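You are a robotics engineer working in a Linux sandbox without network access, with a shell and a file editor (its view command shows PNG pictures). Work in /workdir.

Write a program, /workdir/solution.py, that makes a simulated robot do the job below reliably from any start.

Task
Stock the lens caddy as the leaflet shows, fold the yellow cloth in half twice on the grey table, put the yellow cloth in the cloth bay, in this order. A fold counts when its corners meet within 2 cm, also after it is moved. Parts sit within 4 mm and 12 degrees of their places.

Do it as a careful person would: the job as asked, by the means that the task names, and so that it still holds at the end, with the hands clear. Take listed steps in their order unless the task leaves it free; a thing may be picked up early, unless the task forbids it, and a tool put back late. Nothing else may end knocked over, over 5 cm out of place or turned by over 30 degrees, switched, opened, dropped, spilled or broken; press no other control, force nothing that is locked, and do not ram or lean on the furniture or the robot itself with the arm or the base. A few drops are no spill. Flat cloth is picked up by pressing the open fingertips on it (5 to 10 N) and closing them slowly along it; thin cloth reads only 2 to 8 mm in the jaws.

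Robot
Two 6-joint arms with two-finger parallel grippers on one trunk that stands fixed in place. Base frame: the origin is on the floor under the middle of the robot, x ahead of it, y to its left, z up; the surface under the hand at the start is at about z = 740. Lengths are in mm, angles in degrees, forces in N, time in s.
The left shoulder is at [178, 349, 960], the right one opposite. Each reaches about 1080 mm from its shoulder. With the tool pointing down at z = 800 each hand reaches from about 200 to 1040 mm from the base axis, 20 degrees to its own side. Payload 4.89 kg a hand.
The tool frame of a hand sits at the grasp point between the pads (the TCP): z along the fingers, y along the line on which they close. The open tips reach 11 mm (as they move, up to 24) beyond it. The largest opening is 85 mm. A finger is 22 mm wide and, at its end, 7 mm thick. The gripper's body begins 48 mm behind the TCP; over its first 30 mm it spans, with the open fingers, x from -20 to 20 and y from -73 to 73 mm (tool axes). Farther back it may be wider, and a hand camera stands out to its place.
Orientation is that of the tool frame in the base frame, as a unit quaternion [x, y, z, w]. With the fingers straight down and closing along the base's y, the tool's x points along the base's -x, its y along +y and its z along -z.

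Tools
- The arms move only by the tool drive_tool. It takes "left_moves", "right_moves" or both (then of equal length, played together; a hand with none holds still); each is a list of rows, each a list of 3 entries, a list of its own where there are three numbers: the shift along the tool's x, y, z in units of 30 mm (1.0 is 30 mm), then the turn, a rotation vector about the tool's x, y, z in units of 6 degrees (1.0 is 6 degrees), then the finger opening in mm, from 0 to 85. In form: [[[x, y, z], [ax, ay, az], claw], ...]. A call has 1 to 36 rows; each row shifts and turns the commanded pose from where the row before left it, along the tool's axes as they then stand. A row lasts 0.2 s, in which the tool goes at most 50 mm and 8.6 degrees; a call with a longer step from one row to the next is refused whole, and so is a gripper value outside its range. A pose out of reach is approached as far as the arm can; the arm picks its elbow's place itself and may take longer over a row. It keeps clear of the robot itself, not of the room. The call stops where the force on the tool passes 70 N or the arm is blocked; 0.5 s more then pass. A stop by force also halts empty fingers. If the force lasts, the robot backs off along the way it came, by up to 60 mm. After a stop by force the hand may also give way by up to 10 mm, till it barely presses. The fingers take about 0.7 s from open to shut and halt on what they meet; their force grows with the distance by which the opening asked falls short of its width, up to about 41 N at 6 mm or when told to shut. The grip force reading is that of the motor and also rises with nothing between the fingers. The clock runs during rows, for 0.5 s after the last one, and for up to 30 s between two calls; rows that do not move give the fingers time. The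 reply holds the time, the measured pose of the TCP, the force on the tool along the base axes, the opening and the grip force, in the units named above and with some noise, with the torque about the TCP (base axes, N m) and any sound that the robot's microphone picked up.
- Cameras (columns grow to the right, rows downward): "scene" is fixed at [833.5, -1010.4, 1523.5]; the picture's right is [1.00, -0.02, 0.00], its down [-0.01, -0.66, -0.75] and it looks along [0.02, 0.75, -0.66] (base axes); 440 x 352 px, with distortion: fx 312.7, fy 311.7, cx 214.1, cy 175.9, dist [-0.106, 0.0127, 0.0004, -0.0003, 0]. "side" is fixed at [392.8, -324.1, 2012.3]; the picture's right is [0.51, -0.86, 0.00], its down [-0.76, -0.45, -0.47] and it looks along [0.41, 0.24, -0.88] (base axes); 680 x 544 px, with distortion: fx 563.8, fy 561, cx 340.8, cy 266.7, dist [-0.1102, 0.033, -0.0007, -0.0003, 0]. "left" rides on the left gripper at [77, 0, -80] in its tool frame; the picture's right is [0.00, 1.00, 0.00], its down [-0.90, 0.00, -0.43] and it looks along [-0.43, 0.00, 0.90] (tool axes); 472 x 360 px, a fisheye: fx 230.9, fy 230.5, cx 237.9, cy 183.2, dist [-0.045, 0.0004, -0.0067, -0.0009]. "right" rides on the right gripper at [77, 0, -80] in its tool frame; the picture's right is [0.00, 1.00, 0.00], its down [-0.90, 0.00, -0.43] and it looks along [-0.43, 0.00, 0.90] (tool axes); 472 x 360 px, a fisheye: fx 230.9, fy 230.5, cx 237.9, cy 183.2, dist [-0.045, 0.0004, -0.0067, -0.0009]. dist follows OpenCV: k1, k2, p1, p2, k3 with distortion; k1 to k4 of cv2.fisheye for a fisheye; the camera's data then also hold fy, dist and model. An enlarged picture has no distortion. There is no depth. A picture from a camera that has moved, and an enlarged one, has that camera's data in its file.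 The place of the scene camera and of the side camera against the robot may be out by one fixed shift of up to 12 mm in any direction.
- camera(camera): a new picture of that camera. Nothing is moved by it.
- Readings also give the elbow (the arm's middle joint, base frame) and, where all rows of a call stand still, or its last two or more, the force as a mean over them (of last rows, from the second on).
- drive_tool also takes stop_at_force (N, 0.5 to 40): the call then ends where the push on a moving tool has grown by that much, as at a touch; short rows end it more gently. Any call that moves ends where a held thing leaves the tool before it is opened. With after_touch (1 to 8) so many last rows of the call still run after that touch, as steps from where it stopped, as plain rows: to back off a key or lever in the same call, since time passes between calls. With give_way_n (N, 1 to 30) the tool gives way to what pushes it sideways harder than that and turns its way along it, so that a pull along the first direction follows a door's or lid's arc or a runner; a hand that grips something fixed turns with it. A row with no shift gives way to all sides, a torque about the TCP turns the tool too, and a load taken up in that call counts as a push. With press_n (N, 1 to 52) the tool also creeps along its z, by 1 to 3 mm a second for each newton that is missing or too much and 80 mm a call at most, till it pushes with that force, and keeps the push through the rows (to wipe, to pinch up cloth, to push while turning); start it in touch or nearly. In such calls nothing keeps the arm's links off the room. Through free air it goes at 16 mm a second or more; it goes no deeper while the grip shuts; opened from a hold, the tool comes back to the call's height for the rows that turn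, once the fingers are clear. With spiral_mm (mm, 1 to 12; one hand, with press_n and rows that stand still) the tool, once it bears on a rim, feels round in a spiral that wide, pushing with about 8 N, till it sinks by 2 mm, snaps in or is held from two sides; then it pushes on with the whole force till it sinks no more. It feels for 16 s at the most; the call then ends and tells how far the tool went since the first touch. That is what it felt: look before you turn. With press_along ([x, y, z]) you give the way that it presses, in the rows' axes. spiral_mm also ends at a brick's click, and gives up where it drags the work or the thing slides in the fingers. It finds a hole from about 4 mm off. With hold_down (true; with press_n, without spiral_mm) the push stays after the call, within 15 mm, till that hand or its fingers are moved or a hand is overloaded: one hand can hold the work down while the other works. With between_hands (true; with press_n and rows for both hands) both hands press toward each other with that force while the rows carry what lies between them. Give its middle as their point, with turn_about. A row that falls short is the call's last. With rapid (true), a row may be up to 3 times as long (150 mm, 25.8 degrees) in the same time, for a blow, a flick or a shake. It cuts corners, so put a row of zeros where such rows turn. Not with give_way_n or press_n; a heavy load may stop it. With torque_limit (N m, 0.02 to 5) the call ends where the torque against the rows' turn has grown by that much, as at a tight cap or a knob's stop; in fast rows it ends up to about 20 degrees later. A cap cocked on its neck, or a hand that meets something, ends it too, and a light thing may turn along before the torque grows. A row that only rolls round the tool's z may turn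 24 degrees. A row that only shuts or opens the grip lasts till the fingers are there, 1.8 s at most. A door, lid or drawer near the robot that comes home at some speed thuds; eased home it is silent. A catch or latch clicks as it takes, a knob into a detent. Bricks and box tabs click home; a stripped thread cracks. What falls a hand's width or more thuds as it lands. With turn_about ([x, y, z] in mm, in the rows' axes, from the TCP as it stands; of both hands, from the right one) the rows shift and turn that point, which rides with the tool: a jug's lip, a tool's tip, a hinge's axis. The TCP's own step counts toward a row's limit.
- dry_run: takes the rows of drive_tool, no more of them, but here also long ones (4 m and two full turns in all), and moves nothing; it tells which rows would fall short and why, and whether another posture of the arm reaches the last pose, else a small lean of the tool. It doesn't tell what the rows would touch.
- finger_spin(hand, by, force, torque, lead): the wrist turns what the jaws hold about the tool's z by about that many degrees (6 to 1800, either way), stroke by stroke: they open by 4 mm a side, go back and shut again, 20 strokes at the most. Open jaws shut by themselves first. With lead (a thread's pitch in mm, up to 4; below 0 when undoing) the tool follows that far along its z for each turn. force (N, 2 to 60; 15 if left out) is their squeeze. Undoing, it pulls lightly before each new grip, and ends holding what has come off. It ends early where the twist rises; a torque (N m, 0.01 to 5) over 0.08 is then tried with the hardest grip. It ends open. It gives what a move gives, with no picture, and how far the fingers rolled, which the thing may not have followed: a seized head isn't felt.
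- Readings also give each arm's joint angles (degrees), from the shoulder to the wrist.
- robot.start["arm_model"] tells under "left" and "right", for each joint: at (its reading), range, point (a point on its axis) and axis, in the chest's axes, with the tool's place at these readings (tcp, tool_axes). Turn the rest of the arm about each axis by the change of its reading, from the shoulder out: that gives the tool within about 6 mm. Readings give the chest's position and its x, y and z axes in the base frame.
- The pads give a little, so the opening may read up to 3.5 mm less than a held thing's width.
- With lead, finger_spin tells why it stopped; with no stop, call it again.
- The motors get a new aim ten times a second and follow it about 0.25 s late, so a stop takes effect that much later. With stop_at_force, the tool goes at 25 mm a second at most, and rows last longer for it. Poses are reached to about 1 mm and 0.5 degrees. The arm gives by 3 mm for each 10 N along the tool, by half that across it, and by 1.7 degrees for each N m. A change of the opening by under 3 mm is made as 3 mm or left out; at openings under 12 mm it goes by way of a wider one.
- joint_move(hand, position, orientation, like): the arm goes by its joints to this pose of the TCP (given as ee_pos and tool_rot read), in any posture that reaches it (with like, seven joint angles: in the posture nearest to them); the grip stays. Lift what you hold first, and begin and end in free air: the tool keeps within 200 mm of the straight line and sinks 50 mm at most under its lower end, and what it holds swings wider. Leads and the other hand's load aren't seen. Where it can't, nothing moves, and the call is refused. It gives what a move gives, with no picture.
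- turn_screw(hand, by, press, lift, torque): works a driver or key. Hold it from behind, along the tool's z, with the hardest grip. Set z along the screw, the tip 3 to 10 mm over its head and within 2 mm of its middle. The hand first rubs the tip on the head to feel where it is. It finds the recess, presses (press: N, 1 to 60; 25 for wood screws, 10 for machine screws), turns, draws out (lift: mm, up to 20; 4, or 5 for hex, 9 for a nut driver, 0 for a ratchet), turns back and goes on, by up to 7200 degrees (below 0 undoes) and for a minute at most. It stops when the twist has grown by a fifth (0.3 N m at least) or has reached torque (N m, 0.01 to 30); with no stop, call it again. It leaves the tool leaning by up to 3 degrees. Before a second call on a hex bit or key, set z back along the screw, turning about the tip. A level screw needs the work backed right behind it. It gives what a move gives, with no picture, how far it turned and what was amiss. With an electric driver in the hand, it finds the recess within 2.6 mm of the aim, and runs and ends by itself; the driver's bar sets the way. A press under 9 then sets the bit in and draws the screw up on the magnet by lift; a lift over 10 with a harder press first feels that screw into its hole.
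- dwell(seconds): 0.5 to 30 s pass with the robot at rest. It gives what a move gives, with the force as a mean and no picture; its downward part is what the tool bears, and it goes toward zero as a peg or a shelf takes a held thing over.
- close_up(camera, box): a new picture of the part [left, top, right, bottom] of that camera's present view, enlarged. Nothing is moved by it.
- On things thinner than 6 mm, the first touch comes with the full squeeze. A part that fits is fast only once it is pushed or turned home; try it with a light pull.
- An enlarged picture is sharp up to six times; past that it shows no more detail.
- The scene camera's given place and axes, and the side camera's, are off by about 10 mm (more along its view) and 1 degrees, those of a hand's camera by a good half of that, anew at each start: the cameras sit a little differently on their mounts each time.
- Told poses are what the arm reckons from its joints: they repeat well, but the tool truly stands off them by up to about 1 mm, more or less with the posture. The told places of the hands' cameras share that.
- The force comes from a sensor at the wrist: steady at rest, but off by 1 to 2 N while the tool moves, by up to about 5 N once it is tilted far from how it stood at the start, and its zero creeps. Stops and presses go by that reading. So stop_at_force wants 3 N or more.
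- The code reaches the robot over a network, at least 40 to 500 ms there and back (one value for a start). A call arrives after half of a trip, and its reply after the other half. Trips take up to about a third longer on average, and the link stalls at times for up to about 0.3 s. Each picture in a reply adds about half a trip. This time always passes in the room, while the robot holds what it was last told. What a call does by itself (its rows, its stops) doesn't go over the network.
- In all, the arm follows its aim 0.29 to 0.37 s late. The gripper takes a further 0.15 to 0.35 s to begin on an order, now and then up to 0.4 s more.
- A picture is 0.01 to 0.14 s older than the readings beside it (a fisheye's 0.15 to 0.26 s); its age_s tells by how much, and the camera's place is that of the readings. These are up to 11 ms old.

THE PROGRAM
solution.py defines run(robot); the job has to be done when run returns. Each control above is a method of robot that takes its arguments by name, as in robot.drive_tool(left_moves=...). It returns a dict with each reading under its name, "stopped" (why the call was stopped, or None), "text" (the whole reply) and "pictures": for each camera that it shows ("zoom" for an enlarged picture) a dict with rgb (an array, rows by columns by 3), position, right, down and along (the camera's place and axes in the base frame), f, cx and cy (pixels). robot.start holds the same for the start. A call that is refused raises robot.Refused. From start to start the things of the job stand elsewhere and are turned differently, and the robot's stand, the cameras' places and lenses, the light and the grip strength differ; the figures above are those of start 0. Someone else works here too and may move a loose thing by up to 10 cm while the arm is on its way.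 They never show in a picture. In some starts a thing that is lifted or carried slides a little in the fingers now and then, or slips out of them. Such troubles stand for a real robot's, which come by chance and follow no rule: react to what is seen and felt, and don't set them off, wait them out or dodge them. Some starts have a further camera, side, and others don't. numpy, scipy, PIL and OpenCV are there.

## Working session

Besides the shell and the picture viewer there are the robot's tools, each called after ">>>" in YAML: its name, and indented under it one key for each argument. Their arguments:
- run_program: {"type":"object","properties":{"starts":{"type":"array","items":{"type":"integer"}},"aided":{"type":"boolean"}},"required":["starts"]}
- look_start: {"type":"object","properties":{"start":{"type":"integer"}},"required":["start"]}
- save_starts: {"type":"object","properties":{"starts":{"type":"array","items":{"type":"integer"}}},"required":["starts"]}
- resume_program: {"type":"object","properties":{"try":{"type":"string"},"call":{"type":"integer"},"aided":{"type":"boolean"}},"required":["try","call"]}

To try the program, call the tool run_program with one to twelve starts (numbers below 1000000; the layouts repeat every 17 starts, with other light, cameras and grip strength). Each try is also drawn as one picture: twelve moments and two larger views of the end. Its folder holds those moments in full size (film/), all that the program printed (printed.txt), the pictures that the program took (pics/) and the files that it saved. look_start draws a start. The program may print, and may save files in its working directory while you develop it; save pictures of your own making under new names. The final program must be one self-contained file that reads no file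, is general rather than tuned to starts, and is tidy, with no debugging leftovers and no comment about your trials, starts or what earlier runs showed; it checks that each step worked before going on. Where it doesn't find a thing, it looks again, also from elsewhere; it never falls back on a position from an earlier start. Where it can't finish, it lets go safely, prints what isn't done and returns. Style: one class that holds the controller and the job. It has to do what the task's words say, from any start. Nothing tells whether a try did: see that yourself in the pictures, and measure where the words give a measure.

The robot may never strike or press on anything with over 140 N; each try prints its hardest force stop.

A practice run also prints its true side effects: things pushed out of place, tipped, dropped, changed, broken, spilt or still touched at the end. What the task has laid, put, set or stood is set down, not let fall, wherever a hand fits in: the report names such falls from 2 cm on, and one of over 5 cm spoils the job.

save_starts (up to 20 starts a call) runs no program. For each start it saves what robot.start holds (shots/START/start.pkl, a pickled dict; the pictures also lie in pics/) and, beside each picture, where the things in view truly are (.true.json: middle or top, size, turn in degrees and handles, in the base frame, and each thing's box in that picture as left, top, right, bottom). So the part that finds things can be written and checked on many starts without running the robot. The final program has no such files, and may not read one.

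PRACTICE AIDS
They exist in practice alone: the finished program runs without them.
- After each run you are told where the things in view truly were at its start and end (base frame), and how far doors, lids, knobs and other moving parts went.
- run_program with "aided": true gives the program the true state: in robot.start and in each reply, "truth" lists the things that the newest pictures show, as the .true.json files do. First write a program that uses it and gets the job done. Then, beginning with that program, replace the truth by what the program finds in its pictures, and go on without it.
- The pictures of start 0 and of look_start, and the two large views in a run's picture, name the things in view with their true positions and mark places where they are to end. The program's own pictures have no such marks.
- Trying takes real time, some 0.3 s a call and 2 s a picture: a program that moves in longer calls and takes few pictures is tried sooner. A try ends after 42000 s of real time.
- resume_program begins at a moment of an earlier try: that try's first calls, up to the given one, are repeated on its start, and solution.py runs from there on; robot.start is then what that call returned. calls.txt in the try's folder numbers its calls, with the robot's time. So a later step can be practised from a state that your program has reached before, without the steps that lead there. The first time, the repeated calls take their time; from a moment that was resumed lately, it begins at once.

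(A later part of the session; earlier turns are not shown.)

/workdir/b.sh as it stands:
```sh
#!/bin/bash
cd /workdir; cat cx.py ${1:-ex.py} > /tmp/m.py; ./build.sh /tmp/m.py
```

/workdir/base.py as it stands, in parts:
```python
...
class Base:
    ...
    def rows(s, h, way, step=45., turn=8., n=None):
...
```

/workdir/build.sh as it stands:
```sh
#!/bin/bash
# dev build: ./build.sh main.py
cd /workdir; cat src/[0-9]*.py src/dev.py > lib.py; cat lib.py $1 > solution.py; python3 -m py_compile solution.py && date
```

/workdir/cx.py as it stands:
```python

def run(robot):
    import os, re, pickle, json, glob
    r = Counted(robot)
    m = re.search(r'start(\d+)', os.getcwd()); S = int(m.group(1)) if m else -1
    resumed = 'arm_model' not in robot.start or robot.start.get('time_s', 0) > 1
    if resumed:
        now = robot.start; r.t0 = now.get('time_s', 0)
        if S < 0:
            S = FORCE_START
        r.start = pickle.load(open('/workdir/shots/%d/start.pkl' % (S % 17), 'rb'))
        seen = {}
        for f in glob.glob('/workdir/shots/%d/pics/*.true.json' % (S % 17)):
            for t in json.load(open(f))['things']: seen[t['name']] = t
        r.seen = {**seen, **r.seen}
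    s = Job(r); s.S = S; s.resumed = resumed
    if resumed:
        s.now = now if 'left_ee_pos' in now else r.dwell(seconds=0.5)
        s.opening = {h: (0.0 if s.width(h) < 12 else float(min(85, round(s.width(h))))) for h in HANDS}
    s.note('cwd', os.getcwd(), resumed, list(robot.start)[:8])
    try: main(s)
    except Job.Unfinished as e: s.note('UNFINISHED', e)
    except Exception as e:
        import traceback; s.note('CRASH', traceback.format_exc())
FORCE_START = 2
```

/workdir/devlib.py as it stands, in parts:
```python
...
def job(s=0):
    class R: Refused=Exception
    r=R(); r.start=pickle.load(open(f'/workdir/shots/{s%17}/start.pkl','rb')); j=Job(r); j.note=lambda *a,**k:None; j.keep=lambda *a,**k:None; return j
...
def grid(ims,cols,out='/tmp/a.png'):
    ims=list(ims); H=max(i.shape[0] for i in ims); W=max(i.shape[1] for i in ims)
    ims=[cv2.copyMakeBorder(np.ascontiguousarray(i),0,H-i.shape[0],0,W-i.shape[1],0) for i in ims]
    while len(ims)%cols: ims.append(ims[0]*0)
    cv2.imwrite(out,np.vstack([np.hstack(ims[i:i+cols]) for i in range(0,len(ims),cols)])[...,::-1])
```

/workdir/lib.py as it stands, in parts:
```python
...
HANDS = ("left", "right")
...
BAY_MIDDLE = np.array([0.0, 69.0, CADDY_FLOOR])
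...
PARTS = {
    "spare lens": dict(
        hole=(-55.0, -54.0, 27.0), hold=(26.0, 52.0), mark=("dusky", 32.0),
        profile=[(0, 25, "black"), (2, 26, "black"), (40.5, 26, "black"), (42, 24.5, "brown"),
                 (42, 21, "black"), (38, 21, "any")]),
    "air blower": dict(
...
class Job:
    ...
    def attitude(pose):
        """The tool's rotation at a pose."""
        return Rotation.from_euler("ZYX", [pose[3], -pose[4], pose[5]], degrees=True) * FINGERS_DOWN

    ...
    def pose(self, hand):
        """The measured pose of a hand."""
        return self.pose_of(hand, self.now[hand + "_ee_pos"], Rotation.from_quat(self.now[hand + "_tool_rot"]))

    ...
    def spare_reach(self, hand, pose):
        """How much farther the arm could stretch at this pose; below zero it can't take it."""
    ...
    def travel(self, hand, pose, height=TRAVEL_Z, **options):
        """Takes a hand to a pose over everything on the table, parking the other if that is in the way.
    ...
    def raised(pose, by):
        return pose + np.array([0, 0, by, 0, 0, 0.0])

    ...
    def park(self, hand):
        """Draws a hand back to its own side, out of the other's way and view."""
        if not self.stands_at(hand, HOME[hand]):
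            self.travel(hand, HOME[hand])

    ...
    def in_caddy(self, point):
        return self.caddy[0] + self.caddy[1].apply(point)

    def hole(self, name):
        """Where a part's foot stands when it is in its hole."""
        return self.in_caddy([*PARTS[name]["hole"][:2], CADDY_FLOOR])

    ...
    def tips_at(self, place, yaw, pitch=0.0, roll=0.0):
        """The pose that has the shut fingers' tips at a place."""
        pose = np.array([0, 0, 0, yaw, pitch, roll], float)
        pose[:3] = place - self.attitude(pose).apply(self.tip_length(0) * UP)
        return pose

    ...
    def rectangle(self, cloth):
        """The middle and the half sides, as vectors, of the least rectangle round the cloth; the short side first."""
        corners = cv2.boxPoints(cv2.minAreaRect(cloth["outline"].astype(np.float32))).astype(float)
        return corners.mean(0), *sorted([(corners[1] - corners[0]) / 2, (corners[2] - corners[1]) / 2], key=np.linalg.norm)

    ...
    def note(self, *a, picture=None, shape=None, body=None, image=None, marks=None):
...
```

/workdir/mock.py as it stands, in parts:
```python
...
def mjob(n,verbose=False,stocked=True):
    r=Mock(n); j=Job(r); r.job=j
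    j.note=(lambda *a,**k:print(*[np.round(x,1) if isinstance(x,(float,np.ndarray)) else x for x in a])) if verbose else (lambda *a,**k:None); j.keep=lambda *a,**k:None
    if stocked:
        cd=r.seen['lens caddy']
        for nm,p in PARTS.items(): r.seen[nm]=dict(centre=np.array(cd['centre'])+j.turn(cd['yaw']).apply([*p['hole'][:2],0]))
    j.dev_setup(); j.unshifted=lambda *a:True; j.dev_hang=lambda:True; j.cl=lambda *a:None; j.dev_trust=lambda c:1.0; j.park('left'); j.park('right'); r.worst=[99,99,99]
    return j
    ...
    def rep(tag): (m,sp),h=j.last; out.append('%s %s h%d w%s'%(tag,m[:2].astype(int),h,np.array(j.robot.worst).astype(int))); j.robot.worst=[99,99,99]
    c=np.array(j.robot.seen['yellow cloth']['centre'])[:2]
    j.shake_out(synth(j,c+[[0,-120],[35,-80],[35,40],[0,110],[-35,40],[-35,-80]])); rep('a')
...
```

```bash
cd /workdir; cat src/30_caddy.py src/50_stock.py
```

```text
    # --------------------------------------------------------------- the caddy

    def in_caddy(self, point):
        return self.caddy[0] + self.caddy[1].apply(point)

    def hole(self, name):
        """Where a part's foot stands when it is in its hole."""
        return self.in_caddy([*PARTS[name]["hole"][:2], CADDY_FLOOR])

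    def caddy_shape(self, picture, body):
        """The rims of the empty holes and the walls' upper edges."""
        points, tangents = [], []
        for name, part in PARTS.items():
            if name not in self.stocked:
                x, y, radius = part["hole"]
                angle = np.linspace(0, 2 * np.pi, 40, endpoint=False)
                ring = np.stack([np.cos(angle), np.sin(angle), 0 * angle], -1)
                points.append([x, y, FOAM_TOP] + radius * ring)
                tangents.append(np.cross(UP, ring))
        eye = body[1].inv().apply(picture["eye"] - body[0])
        for axis in (0, 1):
            for sign in (-1, 1):
                wall = np.zeros((int(CADDY_HALF[1 - axis] / 8), 3))
                wall[:, axis] = sign * CADDY_HALF[axis]
                wall[:, 1 - axis] = np.linspace(-0.95, 0.95, len(wall)) * CADDY_HALF[1 - axis]
                wall[:, 2] = CADDY_TOP if sign * eye[axis] < CADDY_HALF[axis] else 0.5
                points.append(wall)
                tangents.append(np.tile(np.eye(3)[1 - axis], (len(wall), 1)))
        return np.concatenate(points), np.concatenate(tangents), {}

    def spot_caddy(self, pictures):
        """The caddy's rough place from its blue bay and dark foam, or None."""
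        grid = self.plane(self.table[0] - 30, self.table[1] + 30, 5.0, TABLE_Z + 20)
        blue = [self.coloured(picture, "blue") | self.stowed & self.coloured(picture, "yellow") for picture in pictures]
        dark = [tint | (picture["hsv"][..., 2] < 0.62) for tint, picture in zip(blue, pictures)]
        blue, dark = (self.share(pictures, masks, grid)[0].astype(np.float32) for masks in (blue, dark))
        around = self.plane((-200, -200), (201, 201), 5.0, 0)
        best, most = None, 0.75
        for angle in range(0, 360, 3):
            local = self.turn(-angle).apply(around.reshape(-1, 3))[:, :2].reshape(*around.shape[:2], 2)
            outside = (np.abs(local) - CADDY_HALF).max(-1)
            bay, foam = (outside < 0) & (local[..., 1] > -15), (outside < 0) & (local[..., 1] < -15)
            rim = (outside > 4) & (outside < 20)
            score = (cv2.filter2D(blue, -1, bay / bay.sum() - 0.5 * foam / foam.sum() - 0.5 * rim / rim.sum())
                     + cv2.filter2D(dark, -1, 0.7 * (foam / foam.sum() - rim / rim.sum())))
            if score.max() > most:
                most = score.max()
                best = grid.reshape(-1, 3)[score.argmax()] * [1, 1, 0] + TABLE_Z * UP, self.turn(angle)
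        self.note("spot caddy", most)
        return best

    def fit_caddy(self, picture, span):
        """The caddy as a picture shows it, within span of where it was, and the fit's quality."""
        turns = [self.turn(angle) * self.caddy[1] for angle in ((-2.5, 0, 2.5) if span > 6 else (0,))]
        body, _ = max((self.search(picture, self.caddy_shape, (self.caddy[0], rotation), span, 2.0)
                       for rotation in turns), key=lambda found: found[1])
        slack = [3, 3, 0, 0, 0, 2 if span > 6 else 0.2] if self.mount[picture["hand"]].any() else [3, 3, 5, 0.5, 0.5, 2]
        return self.align(picture, self.caddy_shape, body, slack, (3.0, 1.5, 1.0))

    def foam_corners(self):
        return self.in_caddy([[x, y, FOAM_TOP] for x in (-102, 102) for y in (-168, -8)])

    def calibrate(self, hand):
        """Finds how the hand's camera sits on its mount, from views of the caddy's holes."""
        self.opening[hand] = 85.0
        matches = []
        for yaw, distance, lean, aside in CALIBRATION_VIEWS:
            middle = self.in_caddy(FOAM_MIDDLE)
            yaw += self.bearing(hand, middle)
            poses = (self.viewpoint(hand, middle + self.turn(yaw).apply([0, aside, 0]), distance + more, yaw, lean)
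                     for more in range(0, 200, 25))
            pose = next((pose for pose in poses if pose is not None), None)
            if pose is None or self.travel(hand, pose, TABLE_Z + 160, rest=2):
                continue
            picture = self.look(hand, self.foam_corners())
            body, quality = self.fit_caddy(picture, 26)
            if quality > 0.55:
                matches.append(self.match(picture, self.caddy_shape, body, 1.0))
        if len(matches) < 4:
            return False
        slack = [20, 20, 0, 0, 0, 5, 1, 1, 1, 0.12, 0.12, 0.12]
        body, quality = self.solve(matches, self.caddy, slack)
        matches = [self.match(self.mounted(pair["picture"], self.mount[hand]), self.caddy_shape, body, 1.0)
                   for pair in matches]
        body, quality = self.solve(matches, body, slack)
        self.note("calibration", hand, self.mount[hand], quality, body[0], body[1].as_euler("ZYX", degrees=True)[0])
        if quality < 0.65:
            self.mount[hand] = np.zeros(6)
            return False
        self.caddy = body
        return True

    # ------------------------------------------------------- stocking the caddy

    def obstacles(self, name):
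        """Points on the caddy and on every part but this one."""
        top = self.plane(-CADDY_HALF, CADDY_HALF + 1, 7.0, CADDY_TOP).reshape(-1, 3)
        wall = (CADDY_HALF - np.abs(top[:, :2])).min(1) < 5
        foam = top[top[:, 1] < BAY_MIDDLE[1] - BAY_HALF[1]] - (CADDY_TOP - FOAM_TOP) * UP
        parts = [self.surface(other, body) for other, body in self.parts.items() if other != name]
        return np.vstack([self.in_caddy(top[wall]), self.in_caddy(foam), self.heap, *parts])

    def grasp(self, name, foot, yaw, pitch):
        """The pose that has an upright part at this place between the pads."""
        height, width = PARTS[name]["hold"]
        pose = np.array([0, 0, 0, yaw, pitch, 0], float)
        lean = np.radians(abs(pitch))
        pinch = foot + (height + 10 * np.cos(lean) + 11 * np.sin(lean)) * UP
        pose[:3] = pinch - self.attitude(pose).apply((self.tip_length(width) - 10) * UP)
        return pose

    def room(self, pose, opening, points):
        """The room round the working hand on its way down to a pose, up to 12 mm; below zero it can't go there."""
        way = [self.raised(pose, by) for by in (0, 15, 35, 60, 125)]
        if self.corners(pose, opening)[:, 2].min() < TABLE_Z + 1:
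            return -1.0
        if not all(self.fits(WORKER, passed, 0, opening) for passed in way):
            return -1.0
        return min(12.0, *(self.gap(passed, opening, points) for passed in way[:4]))

    def roomiest(self, name, pose_at, opening):
        """Of the poses that a function gives for each yaw, the one with the most room, and that room."""
        place = pose_at(0)[:3]
        points = self.obstacles(name)
        points = points[np.linalg.norm(points[:, :2] - place[:2], axis=1) < 260]
        poses = {turn: pose_at(self.bearing(WORKER, place) + turn) for turn in range(-140, 141, 10)}
        rooms = {turn: self.room(pose, opening, points) - abs(turn) / 100 for turn, pose in poses.items()}
        turn = max(rooms, key=rooms.get)
        return rooms[turn], poses[turn]

    def plan(self, name):
        """The pose and opening with which to pick a part so that it can also be set into its hole."""
        width, plans = PARTS[name]["hold"][1], []
        for pitch in (0, 10, -10, 20, -20, 30, 40):
            put = self.roomiest(name, lambda yaw: self.grasp(name, self.hole(name), yaw, pitch), width + RELEASE)[0]
            for spare in (18, 9):
                room, pose = self.roomiest(name, lambda yaw: self.grasp(name, self.parts[name][0], yaw, pitch), width + spare)
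                if room > -0.9:
                    plans.append((min(room, put + 2, spare / 2) - abs(pitch) / 10, pose, width + spare))
            if plans and max(plan[0] for plan in plans) > 5:
                break
        self.note("plan", name, *max(plans, key=lambda plan: plan[0], default=[None]))
        return max(plans, key=lambda plan: plan[0])[1:] if plans else None

    def unmoved(self, picture):
        """Whether the loose parts in this picture still are where they were seen."""
        for name, body in self.parts.items():
            clear = self.without(picture, set(self.parts) - {name})
            if name not in self.stocked and self.shows(clear, self.surface(name, body)):
                if self.search(picture, self.part_shape(name), body, 8, 2.0)[1] < 0.2:
                    self.note("moved", name, picture=picture, shape=self.part_shape(name), body=body)
                    return False
        return True

    def pick(self, name):
        """Takes an upright part up; tells whether it is in the hand."""
        found = self.inspect(name, self.parts[name], 14)
        if found is None or not self.unmoved(self.look(WORKER)):
            return False
        self.parts[name] = found
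        plan = self.plan(name)
        if plan is None:
            return False
        pose, self.opening[WORKER] = plan
        height = PARTS[name]["hold"][0]
        if self.travel(WORKER, self.raised(pose, CARRY - height), pose[2] + CARRY, rest=2):
            return False
        for rise in (self.height(name) + 8 - height, 0):
            found = self.fit_part(name, self.look(WORKER, self.around(name, self.parts[name], 8)), self.parts[name], 8)
            if found is not None:
                self.parts[name] = found
                pose = self.grasp(name, found[0], *pose[3:5])
            if found is None or self.lower(self.raised(pose, rise)) > 2:
                self.go(WORKER, self.raised(pose, CARRY))
                return False
        return self.take(name)

    def lower(self, pose, step=5.0):
        """Brings the working hand over a pose and down to it till it touches; returns the height left."""
        over = np.r_[pose[:2], self.pose(WORKER)[2], pose[3:]]
        self.go(WORKER, over, pose, step=step, rest=2, stop_at_force=6)
        return self.pose(WORKER)[2] - pose[2]

    def take(self, name):
        """Shuts the fingers on a part and lifts it; tells whether it came along."""
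        self.jaws({WORKER: PARTS[name]["hold"][1] - SQUEEZE}, 5)
        self.note("grip", name, self.width(WORKER), self.now[WORKER + "_grip_force"], self.now[WORKER + "_force"])
        here, (foot, rotation) = self.pose(WORKER), self.parts[name]
        back = self.attitude(here).inv()
        axis = self.unit(back.apply(rotation.apply(UP)) * [1, 0, 1])
        swing = Rotation.from_euler("y", np.arctan2(axis[0], axis[2]))
        self.held, self.in_hand = name, (back.apply(foot - here[:3]) * [1, 0, 1], swing)
        if self.holds():
            self.go(WORKER, self.raised(here, 10), step=5.0)
        if self.holds():
            self.go(WORKER, self.raised(here, TABLE_Z + CARRY - min(foot[2], here[2])), step=25.0, rest=2)
        return self.holds()

    def holds(self):
        """Whether the jaws still stand on the part. If they don't, the hand is opened and drawn up."""
        if self.held and "left the tool" in (self.now["stopped"] or ""):
            self.jaws({WORKER: self.opening[WORKER]}, 4)
        if self.held and not self.opening[WORKER] + 1.0 < self.width(WORKER) < PARTS[self.held]["hold"][1] + 7:
            self.note("LOST", self.held, self.width(WORKER), self.pose(WORKER))
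            self.let_go()
        return self.held is not None

    def let_go(self):
        """Opens the fingers a little and draws them straight up."""
        self.jaws({WORKER: max(PARTS[self.held]["hold"][1], self.width(WORKER)) + RELEASE}, 4)
        self.held = None
        here = self.pose(WORKER)
        self.go(WORKER, self.raised(here, max(0.0, TABLE_Z + 165 - here[2])), step=25.0, rest=2)

    def carried(self):
        """The held part as it stands in the room now."""
        pose = self.pose(WORKER)
        rotation = self.attitude(pose)
        self.parts[self.held] = pose[:3] + rotation.apply(self.in_hand[0]), rotation * self.in_hand[1]
        return self.parts[self.held]

    def fit_held(self, picture):
        """Sees how far the part has slid in the fingers; tells whether it could be made out."""
        name = self.held
        pose, outline = self.pose(WORKER), self.part_shape(name)
        rotation = self.attitude(pose)
        pinch, (foot, upright) = pose[:3] + rotation.apply(12 * UP), self.carried()
        squash = max(0.0, 1 - (self.width(WORKER) + 1.2) / PARTS[name]["hold"][1])
        across = upright.inv().apply(rotation.apply([0, 1, 0]))

        def shape(picture, body):
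            points, tangents, _ = outline(picture, body)
            points = points - squash * np.outer(points @ across, across)
            telling = np.abs(tangents @ across) > 0.6
            telling |= np.arange(len(points)) % 4 == 0
            return points[telling], tangents[telling], {}

        slides = self.plane((-8, -8), (8.1, 18), 1.0, 0)[..., [0, 2, 1]]
        fits = []
        for tilt in (0, -6, 6, -12, 12, -18, 18):
            swing = Rotation.from_rotvec(rotation.apply([0, tilt, 0]), degrees=True)
            start = pinch + swing.apply(foot - pinch), swing * upright
            scores = self.sweep(picture, shape, start, rotation.apply(slides.reshape(-1, 3)), 1.0)
            scores = scores.reshape(slides.shape[:2])
            peaks = scores == ndimage.maximum_filter(scores, 4)
            for slide in slides[peaks][np.argsort(-scores[peaks])[:1 if tilt else 4]]:
                body = start[0] + rotation.apply(slide), start[1]
                body, quality = self.align(picture, shape, body, [0.5, 0, 0.5, 0, 1 if tilt else 0, 0], (1.0,), rotation)
                score = self.sweep(picture, shape, body, np.zeros((1, 3)), 0.5)[0] + quality / 3
                score -= np.abs(upright.inv().apply(rotation.apply(slide))) @ [0.015, 0.015, 0.003]
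                fits.append((score - (0.09 + 0.004 * abs(tilt) if tilt else 0), quality, tilt, body))
        score, quality, tilt, body = max(fits, key=lambda fit: fit[0])
        self.note("held", name, score, quality, rotation.inv().apply(body[0] - foot), tilt, self.width(WORKER), picture=picture, shape=shape, body=body)
        self.dev_held(name, picture, body, foot, upright)
        if score < 0.45:
            return False
        self.in_hand = rotation.inv().apply(body[0] - pose[:3]), rotation.inv() * body[1]
        self.carried()
        return True

    def placing(self, foot, yaw, tilt=0.0):
        """The pose at this yaw that has the held part's foot at a place, upright or at a tilt."""
        axis = self.in_hand[1].apply(UP)
        upright = np.degrees(np.arctan2(-axis[0], -axis[2]))
        pose = np.array([0, 0, 0, yaw, upright - np.sign(upright) * tilt, 0])
        pose[:3] = foot - self.attitude(pose).apply(self.in_hand[0])
        return pose

    def insert(self):
        """Sets the held part into its hole; tells whether it went home."""
        name = self.held
        for _ in range(2):
            room, pose = self.roomiest(name, lambda yaw: self.placing(self.hole(name), yaw), PARTS[name]["hold"][1] + RELEASE)
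            pose = self.raised(pose, CARRY)
            if room < -0.9 or self.travel(WORKER, pose, pose[2], step=30.0, rest=2) or not self.holds():
                return False
            picture = self.look(WORKER)
            self.fit_held(picture)
            if self.follow_caddy(picture, 12):
                break
            self.find_things()
        else:
            return False
        for rise in (FOAM_TOP + 8, FOAM_TOP + 2):
            if self.lower(self.placing(self.hole(name) + rise * UP, pose[3])) > 2:
                self.go(WORKER, self.raised(self.pose(WORKER), 6), rest=2)
            if not self.holds():
                return False
            view = [self.around(name, self.carried(), 8), self.around(name, (self.hole(name), self.caddy[1]), 30)]
            picture = self.look(WORKER, np.vstack(view))
            self.fit_held(picture)
            if not self.follow_caddy(picture, 4) and not self.follow_caddy(self.look(WORKER), 8):
                return False
        home = self.placing(self.hole(name), pose[3])
        self.settle(WORKER, self.raised(home, FOAM_TOP))
        left = self.lower(self.raised(home, -4), 2.0) - 4
        self.note("insert", name, self.pose(WORKER) - home, self.now[WORKER + "_force"])
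        if left > SUNK and self.holds():
            down = self.attitude(home).inv().apply(-UP).tolist()
            self.drive({WORKER: self.still(WORKER, 4)}, press_n=9, spiral_mm=4, press_along=down)
            self.note("spiral", self.pose(WORKER) - home)
        return self.holds() and self.pose(WORKER)[2] < home[2] + SUNK

    def seated(self, name, picture):
        """Whether a picture shows a part sitting upright at the bottom of its hole."""
        shape, home = self.part_shape(name), (self.hole(name), Rotation.identity())
        self.parts[name] = home
        nearer = [other for other in self.parts if other != name and self.height(other) > self.height(name) - 25]
        clear = self.without(picture, nearer)
        body, quality = self.align(clear, shape, home, [1, 1, 2, 1, 1, 0])
        score = self.sweep(clear, shape, body, np.zeros((1, 3)), 1.5)[0]
        top = self.height(name) * UP
        miss = body[0] + body[1].apply(top) - home[0] - top
        self.note("seated", name, score, quality, miss, self.tilt(body), picture=picture, shape=shape, body=body)
        return quality > 0.72 and score > 0.25 and np.hypot(*miss[:2]) < 5.5 and miss[2] < 8 and self.tilt(body) < 8

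    def check_seat(self, name):
        """Looks, from one side after another, whether a part sits in its hole, and keeps the count."""
        home = self.hole(name), self.caddy[1]
        self.stocked.discard(name)
        for turn in (0, 90, -90):
            if self.go_see(home[0] + 40 * UP, 240, turn, 15) and self.seated(name, self.look(WORKER, self.around(name, home, 15))):
                self.stocked.add(name)
                return True
        return False

    def set_down(self):
        """Stands the held part on a free place of the table, or lays it there if it can't be turned so far."""
        name, here = self.held, self.pose(WORKER)
        self.go(WORKER, self.raised(here, max(0.0, TRAVEL_Z - here[2])), step=25.0, rest=2)
        if not self.holds():
            return
        self.fit_held(self.look(WORKER))
        tilt, radius = (0, 0) if abs(self.placing(here[:3], 0)[4]) < 72 else (90, PARTS[name]["hole"][2] - 1)
        places = self.plane(self.table[1] - [np.ptp(self.table[:, 0]) - 70, 680], self.table[1] - 70, 20.0, TABLE_Z).reshape(-1, 3)
        free = np.linalg.norm(places[:, None, :2] - self.obstacles(name)[::3, :2], axis=-1).min(1)
        free *= [self.ground(place) == TABLE_Z for place in places]
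        order = np.argsort(np.linalg.norm(places - here[:3], axis=1) / 20 - np.minimum(free, 85))
        options = [self.roomiest(name, lambda yaw: self.placing(place + radius * UP, yaw, tilt), PARTS[name]["hold"][1] + RELEASE)
                   for place in places[order[:24:3]]]
        pose = max(options, key=lambda option: min(option[0], 8))[1]
        self.travel(WORKER, self.raised(pose, CARRY), step=25.0, rest=2)
        if self.holds():
            self.fit_held(self.look(WORKER))
            pose = self.placing(self.carried()[0] * [1, 1, 0] + (TABLE_Z + radius) * UP, pose[3], tilt)
            self.lower(self.raised(pose, 12))
            self.lower(self.raised(pose, -12), 2.0)
        if self.holds():
            self.note("set down", name, self.carried()[0], self.tilt(self.carried()), self.pose(WORKER))
            self.let_go()

    def take_fallen(self, name):
        """Takes a fallen part up in a way that lets the hand turn it upright; tells whether it is held."""
        body, (height, width) = self.parts[name], PARTS[name]["hold"]
        axis, points, plans = body[1].apply(UP), self.obstacles(name), []
        floor = self.surface(name, body)[:, 2].min() + 2.5
        for yaw in self.wrap(self.heading(axis) + np.arange(0, 360, 30), self.bearing(WORKER, body[0])):
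            ahead, aside, up = self.turn(-yaw).apply(axis)
            swing = np.degrees(np.arctan2(ahead, up))
            swing -= 90 * np.sign(swing) * (abs(swing) > 125)
            for pitch, along, spare in product(range(-60, 61, 10), (8, 0, 16), (22, 12)):
                if abs(aside) < 0.1 and -66 < pitch + swing < 52:
                    pose = np.array([0, 0, 0, yaw, pitch, 0], float)
                    pose[:3] = body[0] + (height + along) * axis - self.attitude(pose).apply((self.tip_length(width) - 10) * UP)
                    lift = max(0.0, floor - self.corners(pose, width)[:32, 2].min())
                    room = self.room(self.raised(pose, lift), width + spare, points)
                    ease = min(room, spare / 2) - max(abs(pitch), abs(pitch + swing)) / 10 - abs(along - 8) / 8
                    plans += [(ease, self.raised(pose, lift), width + spare)] if room >= 0 else []
        self.note("fallen plan", name, *max(plans, key=lambda plan: plan[0], default=[None]))
        if not plans:
            return False
        _, pose, self.opening[WORKER] = max(plans, key=lambda plan: plan[0])
        if self.travel(WORKER, self.raised(pose, CARRY)) or self.lower(pose) > 4:
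            self.go(WORKER, self.raised(pose, CARRY))
            return False
        return self.take(name)

    def stock(self, name):
        """Puts one part into its hole; tells whether it sits there."""
        for attempt in range(10):
            if attempt or name not in self.parts:
                self.opening[WORKER] = 85.0
                self.note("again", name, picture=self.look(WORKER))
                self.find_things()
            if name not in self.parts:
                if attempt > 1:
                    return False
            elif np.linalg.norm(self.parts[name][0] - self.hole(name)) < 6 and self.check_seat(name):
                return True
            elif self.tilt(self.parts[name]) > 8:
                self.take_fallen(name)
            elif self.pick(name) and self.insert():
                self.let_go()
                if self.check_seat(name):
                    return True
            if self.holds():
                self.set_down()
        return False
```

```bash
cd /workdir; cat > t50.py <<'EOF'
from mock import *
import matplotlib
EOF
python3 t50.py 2>&1 | tail -1
cat > t50.py <<'EOF'
from mock import *
ims=[]
for n in range(17):
    j=mjob(n); T=j.robot.seen
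    cd=T['lens caddy']; c=j.in_caddy([[x,y,0] for x,y in ((-91,-158),(91,-158),(91,158),(-91,158))])
    print(n,'edge',j.table[0].astype(int),j.table[1].astype(int),'caddy',(j.caddy[0][:2]-[j.table[0][0],0]).astype(int),int(cd['yaw']),'nearest x-edge',int(c[:,0].min()-j.table[0][0]),'y',int(c[:,1].min()),int(c[:,1].max()),'bay',(j.in_caddy(BAY_MIDDLE)[:2]-[j.table[0][0],0]).astype(int),'leaflet',(j.leaflet[:2]-[j.table[0][0],0]).astype(int), 'cloth',(np.array(T['yellow cloth']['centre'])[:2]-[j.table[0][0],0]).astype(int))
    im=np.full((330,400,3),255,np.uint8); P=lambda p:(int(200-p[1]/4),int(320-p[0]/4))
    cv2.rectangle(im,P(j.table[0]),P(j.table[1]),(0,0,0),1)
    cv2.polylines(im,[np.array([P(p) for p in c])],True,(0,0,255),1)
    for nm in PARTS: cv2.circle(im,P(j.hole(nm)),int(PARTS[nm]['hole'][2]/4),(255,0,0),1)
    cv2.rectangle(im,P(j.leaflet+[0,-210,0]),P(j.leaflet+[195,210,0]),(0,150,0),1)
    for h in HANDS: cv2.circle(im,P(j.shoulder[h]),33,(100,100,100),1)
    cv2.line(im,P([0,0]),P([1200,0]),(200,200,200),1)
    cv2.putText(im,str(n),(5,20),0,.7,(0,0,0),2); ims.append(im)
grid(ims,5)
EOF
python3 t50.py
```

```text
ModuleNotFoundError: No module named 'matplotlib'
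0 edge [ 607 -640] [1091  530] caddy [281 132] -106 nearest x-edge 104 y 0 263 bay [347 112] leaflet [ 289 -425] cloth [ 213 -127]
1 edge [ 457 -740] [941 430] caddy [290 116] -105 nearest x-edge 113 y -12 244 bay [356  98] leaflet [ 289 -525] cloth [ 152 -263]
2 edge [ 507 -740] [991 430] caddy [307 152] -91 nearest x-edge 147 y 58 245 bay [375 150] leaflet [ 289 -525] cloth [ 158 -258]
3 edge [ 557 -640] [1041  530] caddy [278 209] 176 nearest x-edge 176 y 45 372 bay [273 140] leaflet [ 289 -425] cloth [ 182 -146]
4 edge [ 407 -690] [891 480] caddy [298 203] -89 nearest x-edge 138 y 109 296 bay [366 204] leaflet [ 289 -475] cloth [ 144 -170]
5 edge [ 557 -740] [1041  430] caddy [288 166] -86 nearest x-edge 124 y 64 267 bay [356 170] leaflet [ 289 -525] cloth [ 179 -210]
6 edge [ 557 -690] [1041  480] caddy [239 157] -172 nearest x-edge 126 y -12 326 bay [248  88] leaflet [ 289 -475] cloth [ 180 -190]
7 edge [ 407 -790] [891 380] caddy [285 111] -92 nearest x-edge 123 y 14 207 bay [353 108] leaflet [ 289 -575] cloth [ 157 -240]
8 edge [ 457 -640] [941 530] caddy [288 207] -112 nearest x-edge 107 y 63 350 bay [351 181] leaflet [ 289 -425] cloth [ 146 -133]
9 edge [ 457 -790] [941 380] caddy [284  44] -82 nearest x-edge 114 y -68 156 bay [352  53] leaflet [ 289 -575] cloth [ 167 -297]
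10 edge [ 507 -740] [991 430] caddy [303 168] -91 nearest x-edge 143 y 74 261 bay [371 166] leaflet [ 289 -525] cloth [ 159 -228]
11 edge [ 507 -740] [991 430] caddy [303  74] 164 nearest x-edge 171 y -102 250 bay [283   7] leaflet [ 289 -525] cloth [ 213 -227]
12 edge [ 557 -790] [1041  380] caddy [271  35] -146 nearest x-edge 107 y -146 216 bay [309 -22] leaflet [ 289 -575] cloth [ 213 -277]
13 edge [ 557 -690] [1041  480] caddy [292 214] -86 nearest x-edge 128 y 112 315 bay [360 218] leaflet [ 289 -475] cloth [ 164 -200]
14 edge [ 557 -740] [1041  430] caddy [247 162] -87 nearest x-edge 84 y 62 261 bay [315 165] leaflet [ 289 -525] cloth [ 174 -234]
15 edge [ 557 -790] [1041  380] caddy [293  51] -180 nearest x-edge 202 y -107 209 bay [293 -18] leaflet [ 289 -575] cloth [ 213 -277]
16 edge [ 507 -690] [991 480] caddy [247 225] -79 nearest x-edge 74 y 105 344 bay [314 238] leaflet [ 289 -475] cloth [ 148 -180]
```

View /tmp/a.png

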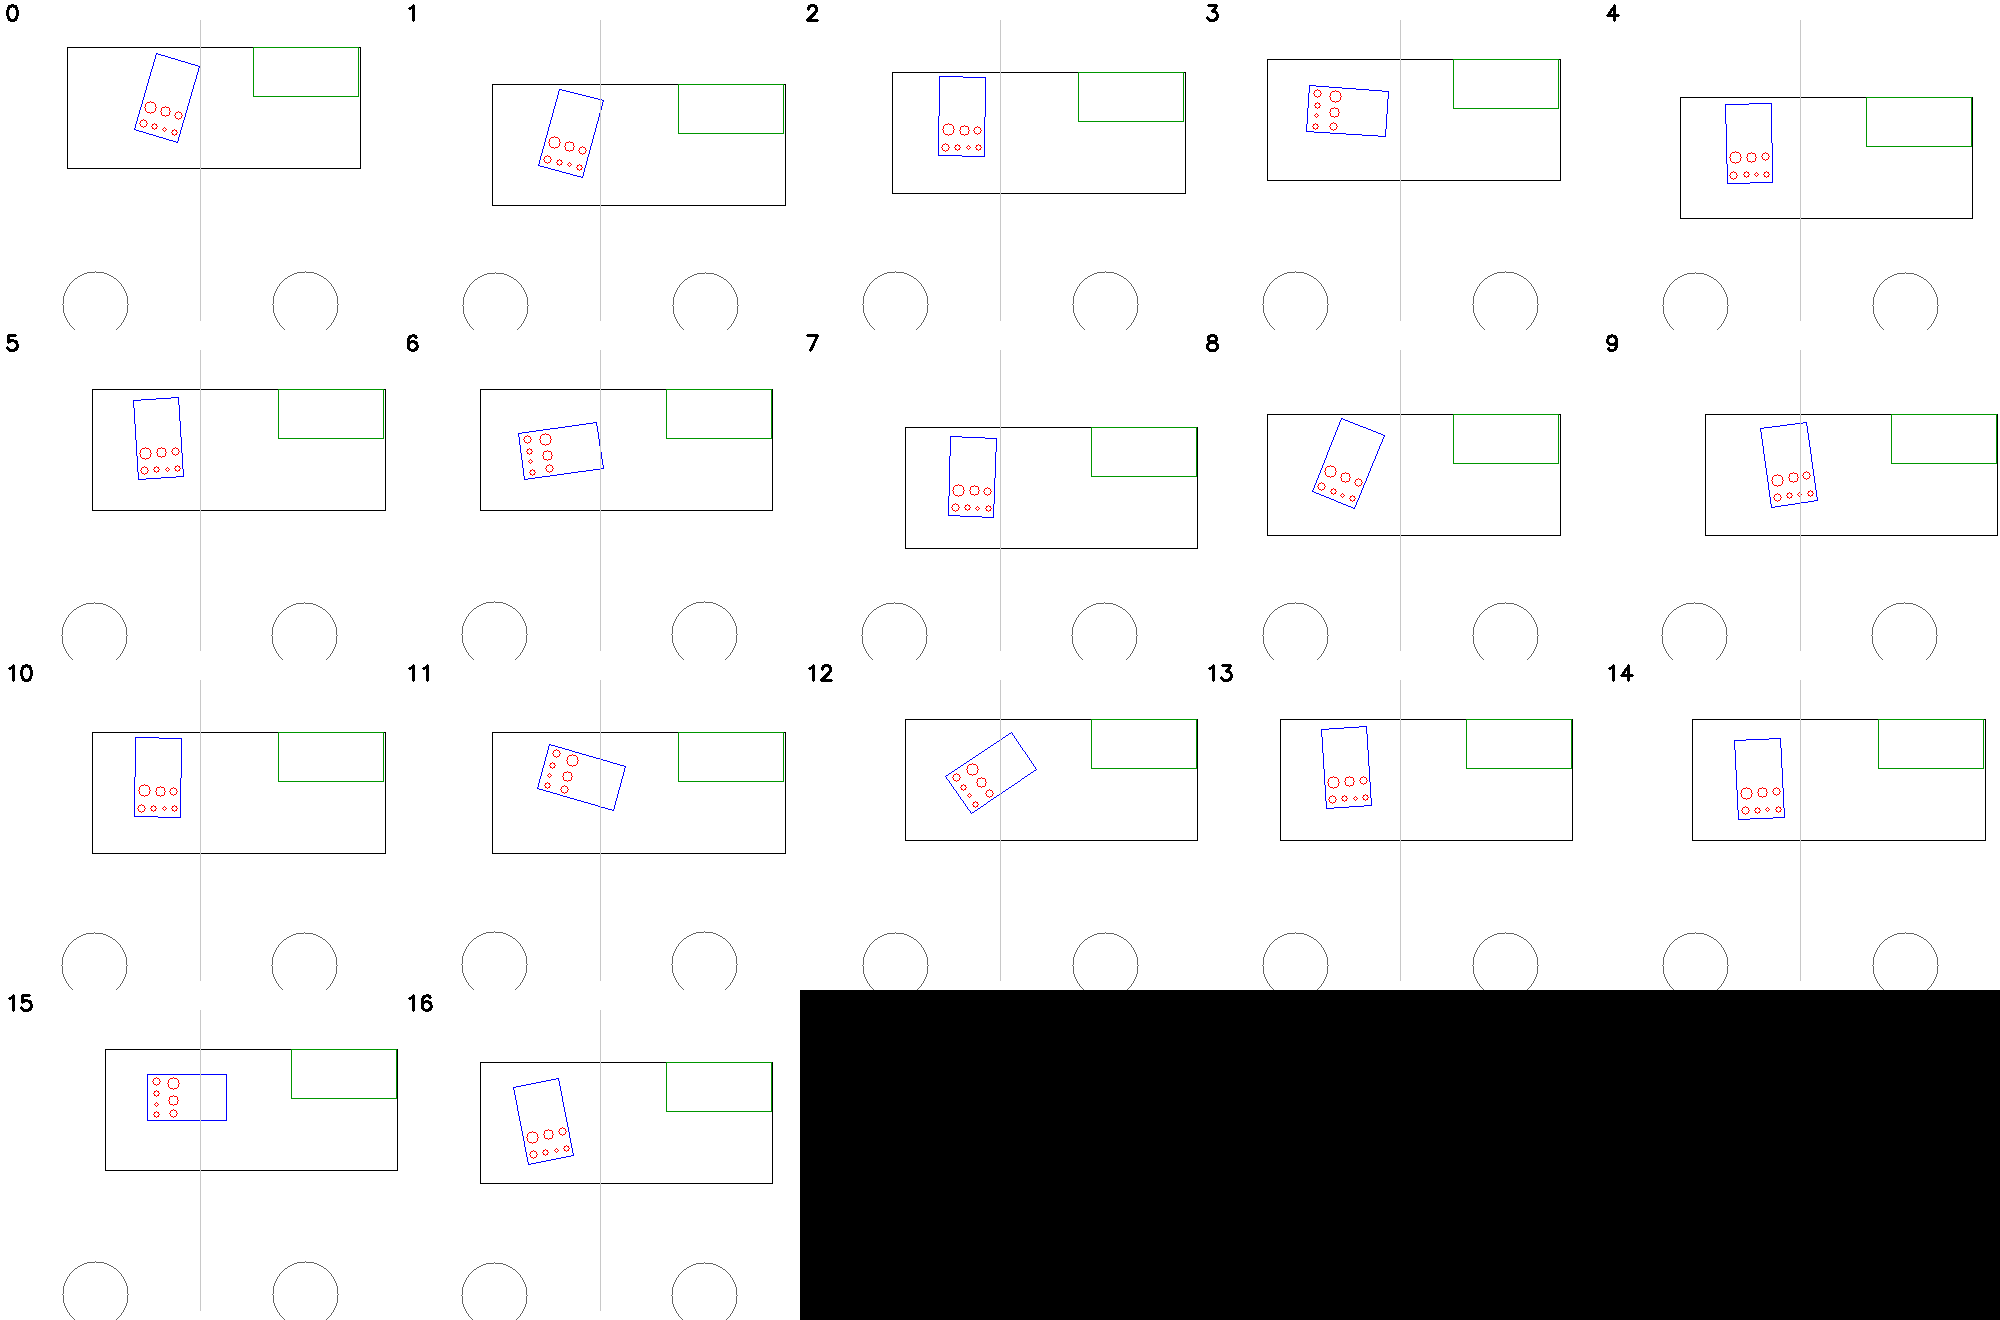

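```bash
cd /workdir; python3 - <<'EOF'
from devlib import *
j=job(9)
for h in HANDS:
    m=j.robot.start['arm_model'][h]
    for k,v in m.items(): print(h,k,np.round(np.array(v,float),2).tolist() if not isinstance(v,(str,dict)) else v)
for n in range(17): 
    j=job(n); print(n,j.shoulder['right'],j.robot.start['chest position'],end='; ')
EOF
grep -l dry_run *.py | head; grep -h -i "dry" runs/*/log.txt | head -5 | cut -c1-600; grep -h SHORT runs/04*/log.txt | head -20 | cut -c1-420
```

```text
left at [-2.4, 25.19, 0.0, 81.1, 106.26, 90.0, -2.39]
left range [[-170.0, 170.0], [-95.0, 112.0], [0.0, 0.0], [2.0, 164.0], [-66.0, 273.0], [-170.0, 170.0], [-175.0, 175.0]]
left point [[60.0, 420.0, 0.0], [65.8, 282.1, 0.0], [65.8, 282.1, 0.0], [241.0, 420.6, 384.6], [617.0, 436.3, 274.6], [622.3, 309.4, 274.6], [722.1, 313.6, 174.5]]
left axis [[0.0, 0.0, -1.0], [-0.04, 1.0, 0.0], [0.0, 0.0, 0.0], [-0.04, 1.0, 0.0], [0.04, -1.0, 0.0], [1.0, 0.04, -0.0], [0.0, 0.0, 1.0]]
left slides [0.0, 0.0, 0.0, 0.0, 0.0, 0.0, 0.0]
left tcp [722.0, 313.6, 32.5]
left tool_axes [[-1.0, -0.0, 0.0], [-0.0, 1.0, 0.0], [-0.0, 0.0, -1.0]]
right at [3.6, 10.72, 0.0, 91.46, 102.17, 90.0, 3.61]
right range [[-170.0, 170.0], [-95.0, 112.0], [0.0, 0.0], [2.0, 164.0], [-66.0, 273.0], [-170.0, 170.0], [-175.0, 175.0]]
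right point [[60.0, -420.0, 0.0], [51.3, -282.3, 0.0], [51.3, -282.3, 0.0], [138.5, -408.1, 417.6], [520.9, -384.0, 334.8], [512.9, -257.2, 334.8], [612.7, -251.0, 234.8]]
right axis [[0.0, 0.0, 1.0], [-0.06, 1.0, 0.0], [0.0, 0.0, 0.0], [-0.06, 1.0, 0.0], [0.06, -1.0, 0.0], [-1.0, -0.06, 0.0], [-0.0, 0.0, -1.0]]
right slides [0.0, 0.0, 0.0, 0.0, 0.0, 0.0, 0.0]
right tcp [612.6, -251.0, 92.8]
right tool_axes [[-1.0, 0.0, 0.0], [0.0, 1.0, 0.0], [-0.0, 0.0, -1.0]]
0 [  60.1 -420.   960. ] [0.1, -0.0, 960.0]; 1 [  59.9 -420.   960. ] [-0.1, -0.0, 960.0]; 2 [  60.1 -420.1  959.8] [0.1, -0.1, 959.8]; 3 [  60.2 -420.   960. ] [0.2, -0.0, 960.0]; 4 [  60. -420.  960.] [0.0, 0.0, 960.0]; 5 [  60.  -419.9  960.3] [0.0, 0.1, 960.3]; 6 [  60.1 -419.8  960.1] [0.1, 0.2, 960.1]; 7 [  59.9 -419.9  960.1] [-0.1, 0.1, 960.1]; 8 [  60. -420.  960.] [-0.0, -0.0, 960.0]; 9 [  60.  -419.8  960. ] [-0.0, 0.2, 960.0]; 10 [  59.9 -419.9  959.9] [-0.1, 0.1, 959.9]; 11 [  60.1 -419.8  960.1] [0.1, 0.2, 960.1]; 12 [  60.  -420.1  960. ] [-0.0, -0.1, 960.0]; 13 [  60.  -420.   960.1] [-0.0, 0.0, 960.1]; 14 [  60.  -420.1  960. ] [-0.0, -0.1, 960.0]; 15 [  60.1 -420.1  959.9] [0.1, -0.1, 959.9]; 16 [  60.  -419.8  960. ] [0.0, 0.2, 960.0]; e0.py
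  927  177.0 c81  SHORT 103.19 [680.4,-107.0,841.2,93.9,-15.9,-0.0] [714.7,-105.1,810.4,94.2,-16.0,0.0] [908.9,-30.8,895.1,-76.7,-22.5,2.4] [916.4,-88.3,809.7,79.2,8.0,0.0] time_s: 177.0
 2898  528.1 c238  SHORT 181.40 [805.9,-183.3,941.3,-104.0,27.4,3.4] [857.6,-69.6,809.7,-178.7,-8.0,0.0] [845.2,-266.5,828.8,-145.8,-10.1,1.3] [860.4,-240.6,809.7,-148.7,-8.0,0.0] time_s: 528.1
 3479  823.6 c359  SHORT 6.28 [429.6,477.0,1085.5,0.3,-0.3,0.3] [430.0,480.0,1080.0,0.0,0.0,0.0] 224.89 time_s: 823.6
 5825 1176.3 c496  SHORT 7.07 [974.2,58.6,780.1,116.3,-32.0,-0.0] [975.6,59.2,787.0,116.1,-32.2,-0.4] 19.45 time_s: 1176.3
 6721 1331.0 c655  SHORT 7.00 [821.6,-173.5,775.6,-162.1,-24.0,0.0] [821.6,-173.3,782.6,-161.9,-24.3,0.2] -0.38 [808.2,-339.0,775.0,4.9,39.9,0.2] [808.7,-340.2,780.5,5.0,40.2,0.1] 288.52 time_s: 1331.0
 7257 2188.7 c1086  SHORT 6.42 [425.0,476.5,1082.0,0.3,0.3,0.3] [430.0,480.0,1080.0,0.0,0.0,0.0] 216.62 time_s: 2188.7
 5034 1002.7 c456  SHORT 6.42 [908.8,80.5,780.6,43.6,23.5,-0.2] [909.2,80.1,787.0,43.5,24.2,-0.2] 18.83 time_s: 1002.7
```

```bash
cd /workdir; cat > e17.py <<'EOF'
def dry(s, hand, *poses):
    at = s.pose(hand); rows = []
    for goal in poses:
        n = 8
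        leg = (goal - at) / n
        for _ in range(n):
            back = s.attitude(at).inv(); at = at + leg
            rows.append([(back.apply(leg[:3]) / 30).tolist(), ((back * s.attitude(at)).as_rotvec(degrees=True) / 6).tolist(), 30.0])
    try: return s.robot.dry_run(**{hand + '_moves': rows})['text']
    except s.robot.Refused as e: return 'REFUSED ' + str(e)
def main(s):
    s.dev_setup(); s.park('left')
    s.travel('right', np.array([600, -250, 1000, 90, 0, 0.]))
    s.note('at', s.pose('right'), s.now['right_joint angles'])
    for edge, y, lam, psi in product((407, 457, 507), (-180, -240, -300, -360), (30, 45), (-30, 0, 30)):
        p = s.tips_at(np.array([edge - 5, y, 725.]), 90 + psi, 0, -lam)
        t = dry(s, 'right', s.raised(p, 120), p)
        s.note('DRY', edge, y, lam, psi, round(s.spare_reach('right', p)), t.replace('\n', ' | ')[:400])
    s.park('right')
    s.travel('left', np.array([600, 100, 1000, -90, 0, 0.]))
    for edge, y, lam, psi in product((407, 507, 607), (100, 0, -150, -300), (45,), (-30, 0, 30)):
        p = s.tips_at(np.array([edge - 5, y, 725.]), -90 - psi, 0, lam)
        t = dry(s, 'left', s.raised(p, 120), p)
        s.note('DRYL', edge, y, lam, psi, round(s.spare_reach('left', p)), t.replace('\n', ' | ')[:400])
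EOF
./b.sh e17.py
```

```text
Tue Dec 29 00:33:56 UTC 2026
```

>>> run_program:
  starts: [7]
  aided: true

```text
start 7: the program ran to its end; ended at 45 s after 112 calls; force stops 0; side effects: none; picture: runs/044_start7/film.png
truly, at the start (base frame, mm): lens caddy middle [692.0, 111.0, 754.0], turned -92.0 degrees; spare lens middle [551.0, -91.0, 761.0], turned 45.0 degrees; air blower middle [458.0, 265.0, 789.0], turned -65.0 degrees; wipes tin middle [638.0, 314.0, 768.0], turned 55.0 degrees; lens fluid bottle middle [461.0, 137.0, 780.0], turned -122.0 degrees; swab tube middle [527.0, 275.0, 778.0], turned -165.0 degrees; lens brush middle [764.0, 288.0, 778.0], turned -108.0 degrees; inspection torch middle [660.0, -79.0, 777.0], turned -178.0 degrees; yellow cloth middle [564.0, -240.0, 756.0], its own corners [[543.0, -126.0, 741.0], [549.0, -217.0, 741.0], [615.0, -322.0, 741.0], [656.0, -252.0, 741.0]], 29% lying open; grey table top [649.0, -205.0, 740.0], turned -90.0 degrees; cloth bay top [761.0, 109.0, 744.0], turned -92.0 degrees
truly, at the end (base frame, mm): lens caddy middle [692.0, 111.0, 754.0], turned -92.0 degrees; spare lens middle [551.0, -91.0, 761.0], turned 45.0 degrees; air blower middle [458.0, 265.0, 789.0], turned -65.0 degrees; wipes tin middle [638.0, 314.0, 768.0], turned 55.0 degrees; lens fluid bottle middle [461.0, 137.0, 780.0], turned -122.0 degrees; swab tube middle [527.0, 275.0, 778.0], turned -165.0 degrees; lens brush middle [764.0, 288.0, 778.0], turned -108.0 degrees; inspection torch middle [660.0, -79.0, 777.0], turned -178.0 degrees; yellow cloth middle [564.0, -240.0, 756.0], its own corners [[543.0, -126.0, 741.0], [549.0, -217.0, 741.0], [615.0, -322.0, 741.0], [656.0, -252.0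, 741.0]], 29% lying open; grey table top [649.0, -205.0, 740.0], turned -90.0 degrees; cloth bay top [761.0, 109.0, 744.0], turned -92.0 degrees; leaflet middle [793.0, -575.0, 873.0], turned -90.0 degrees
```

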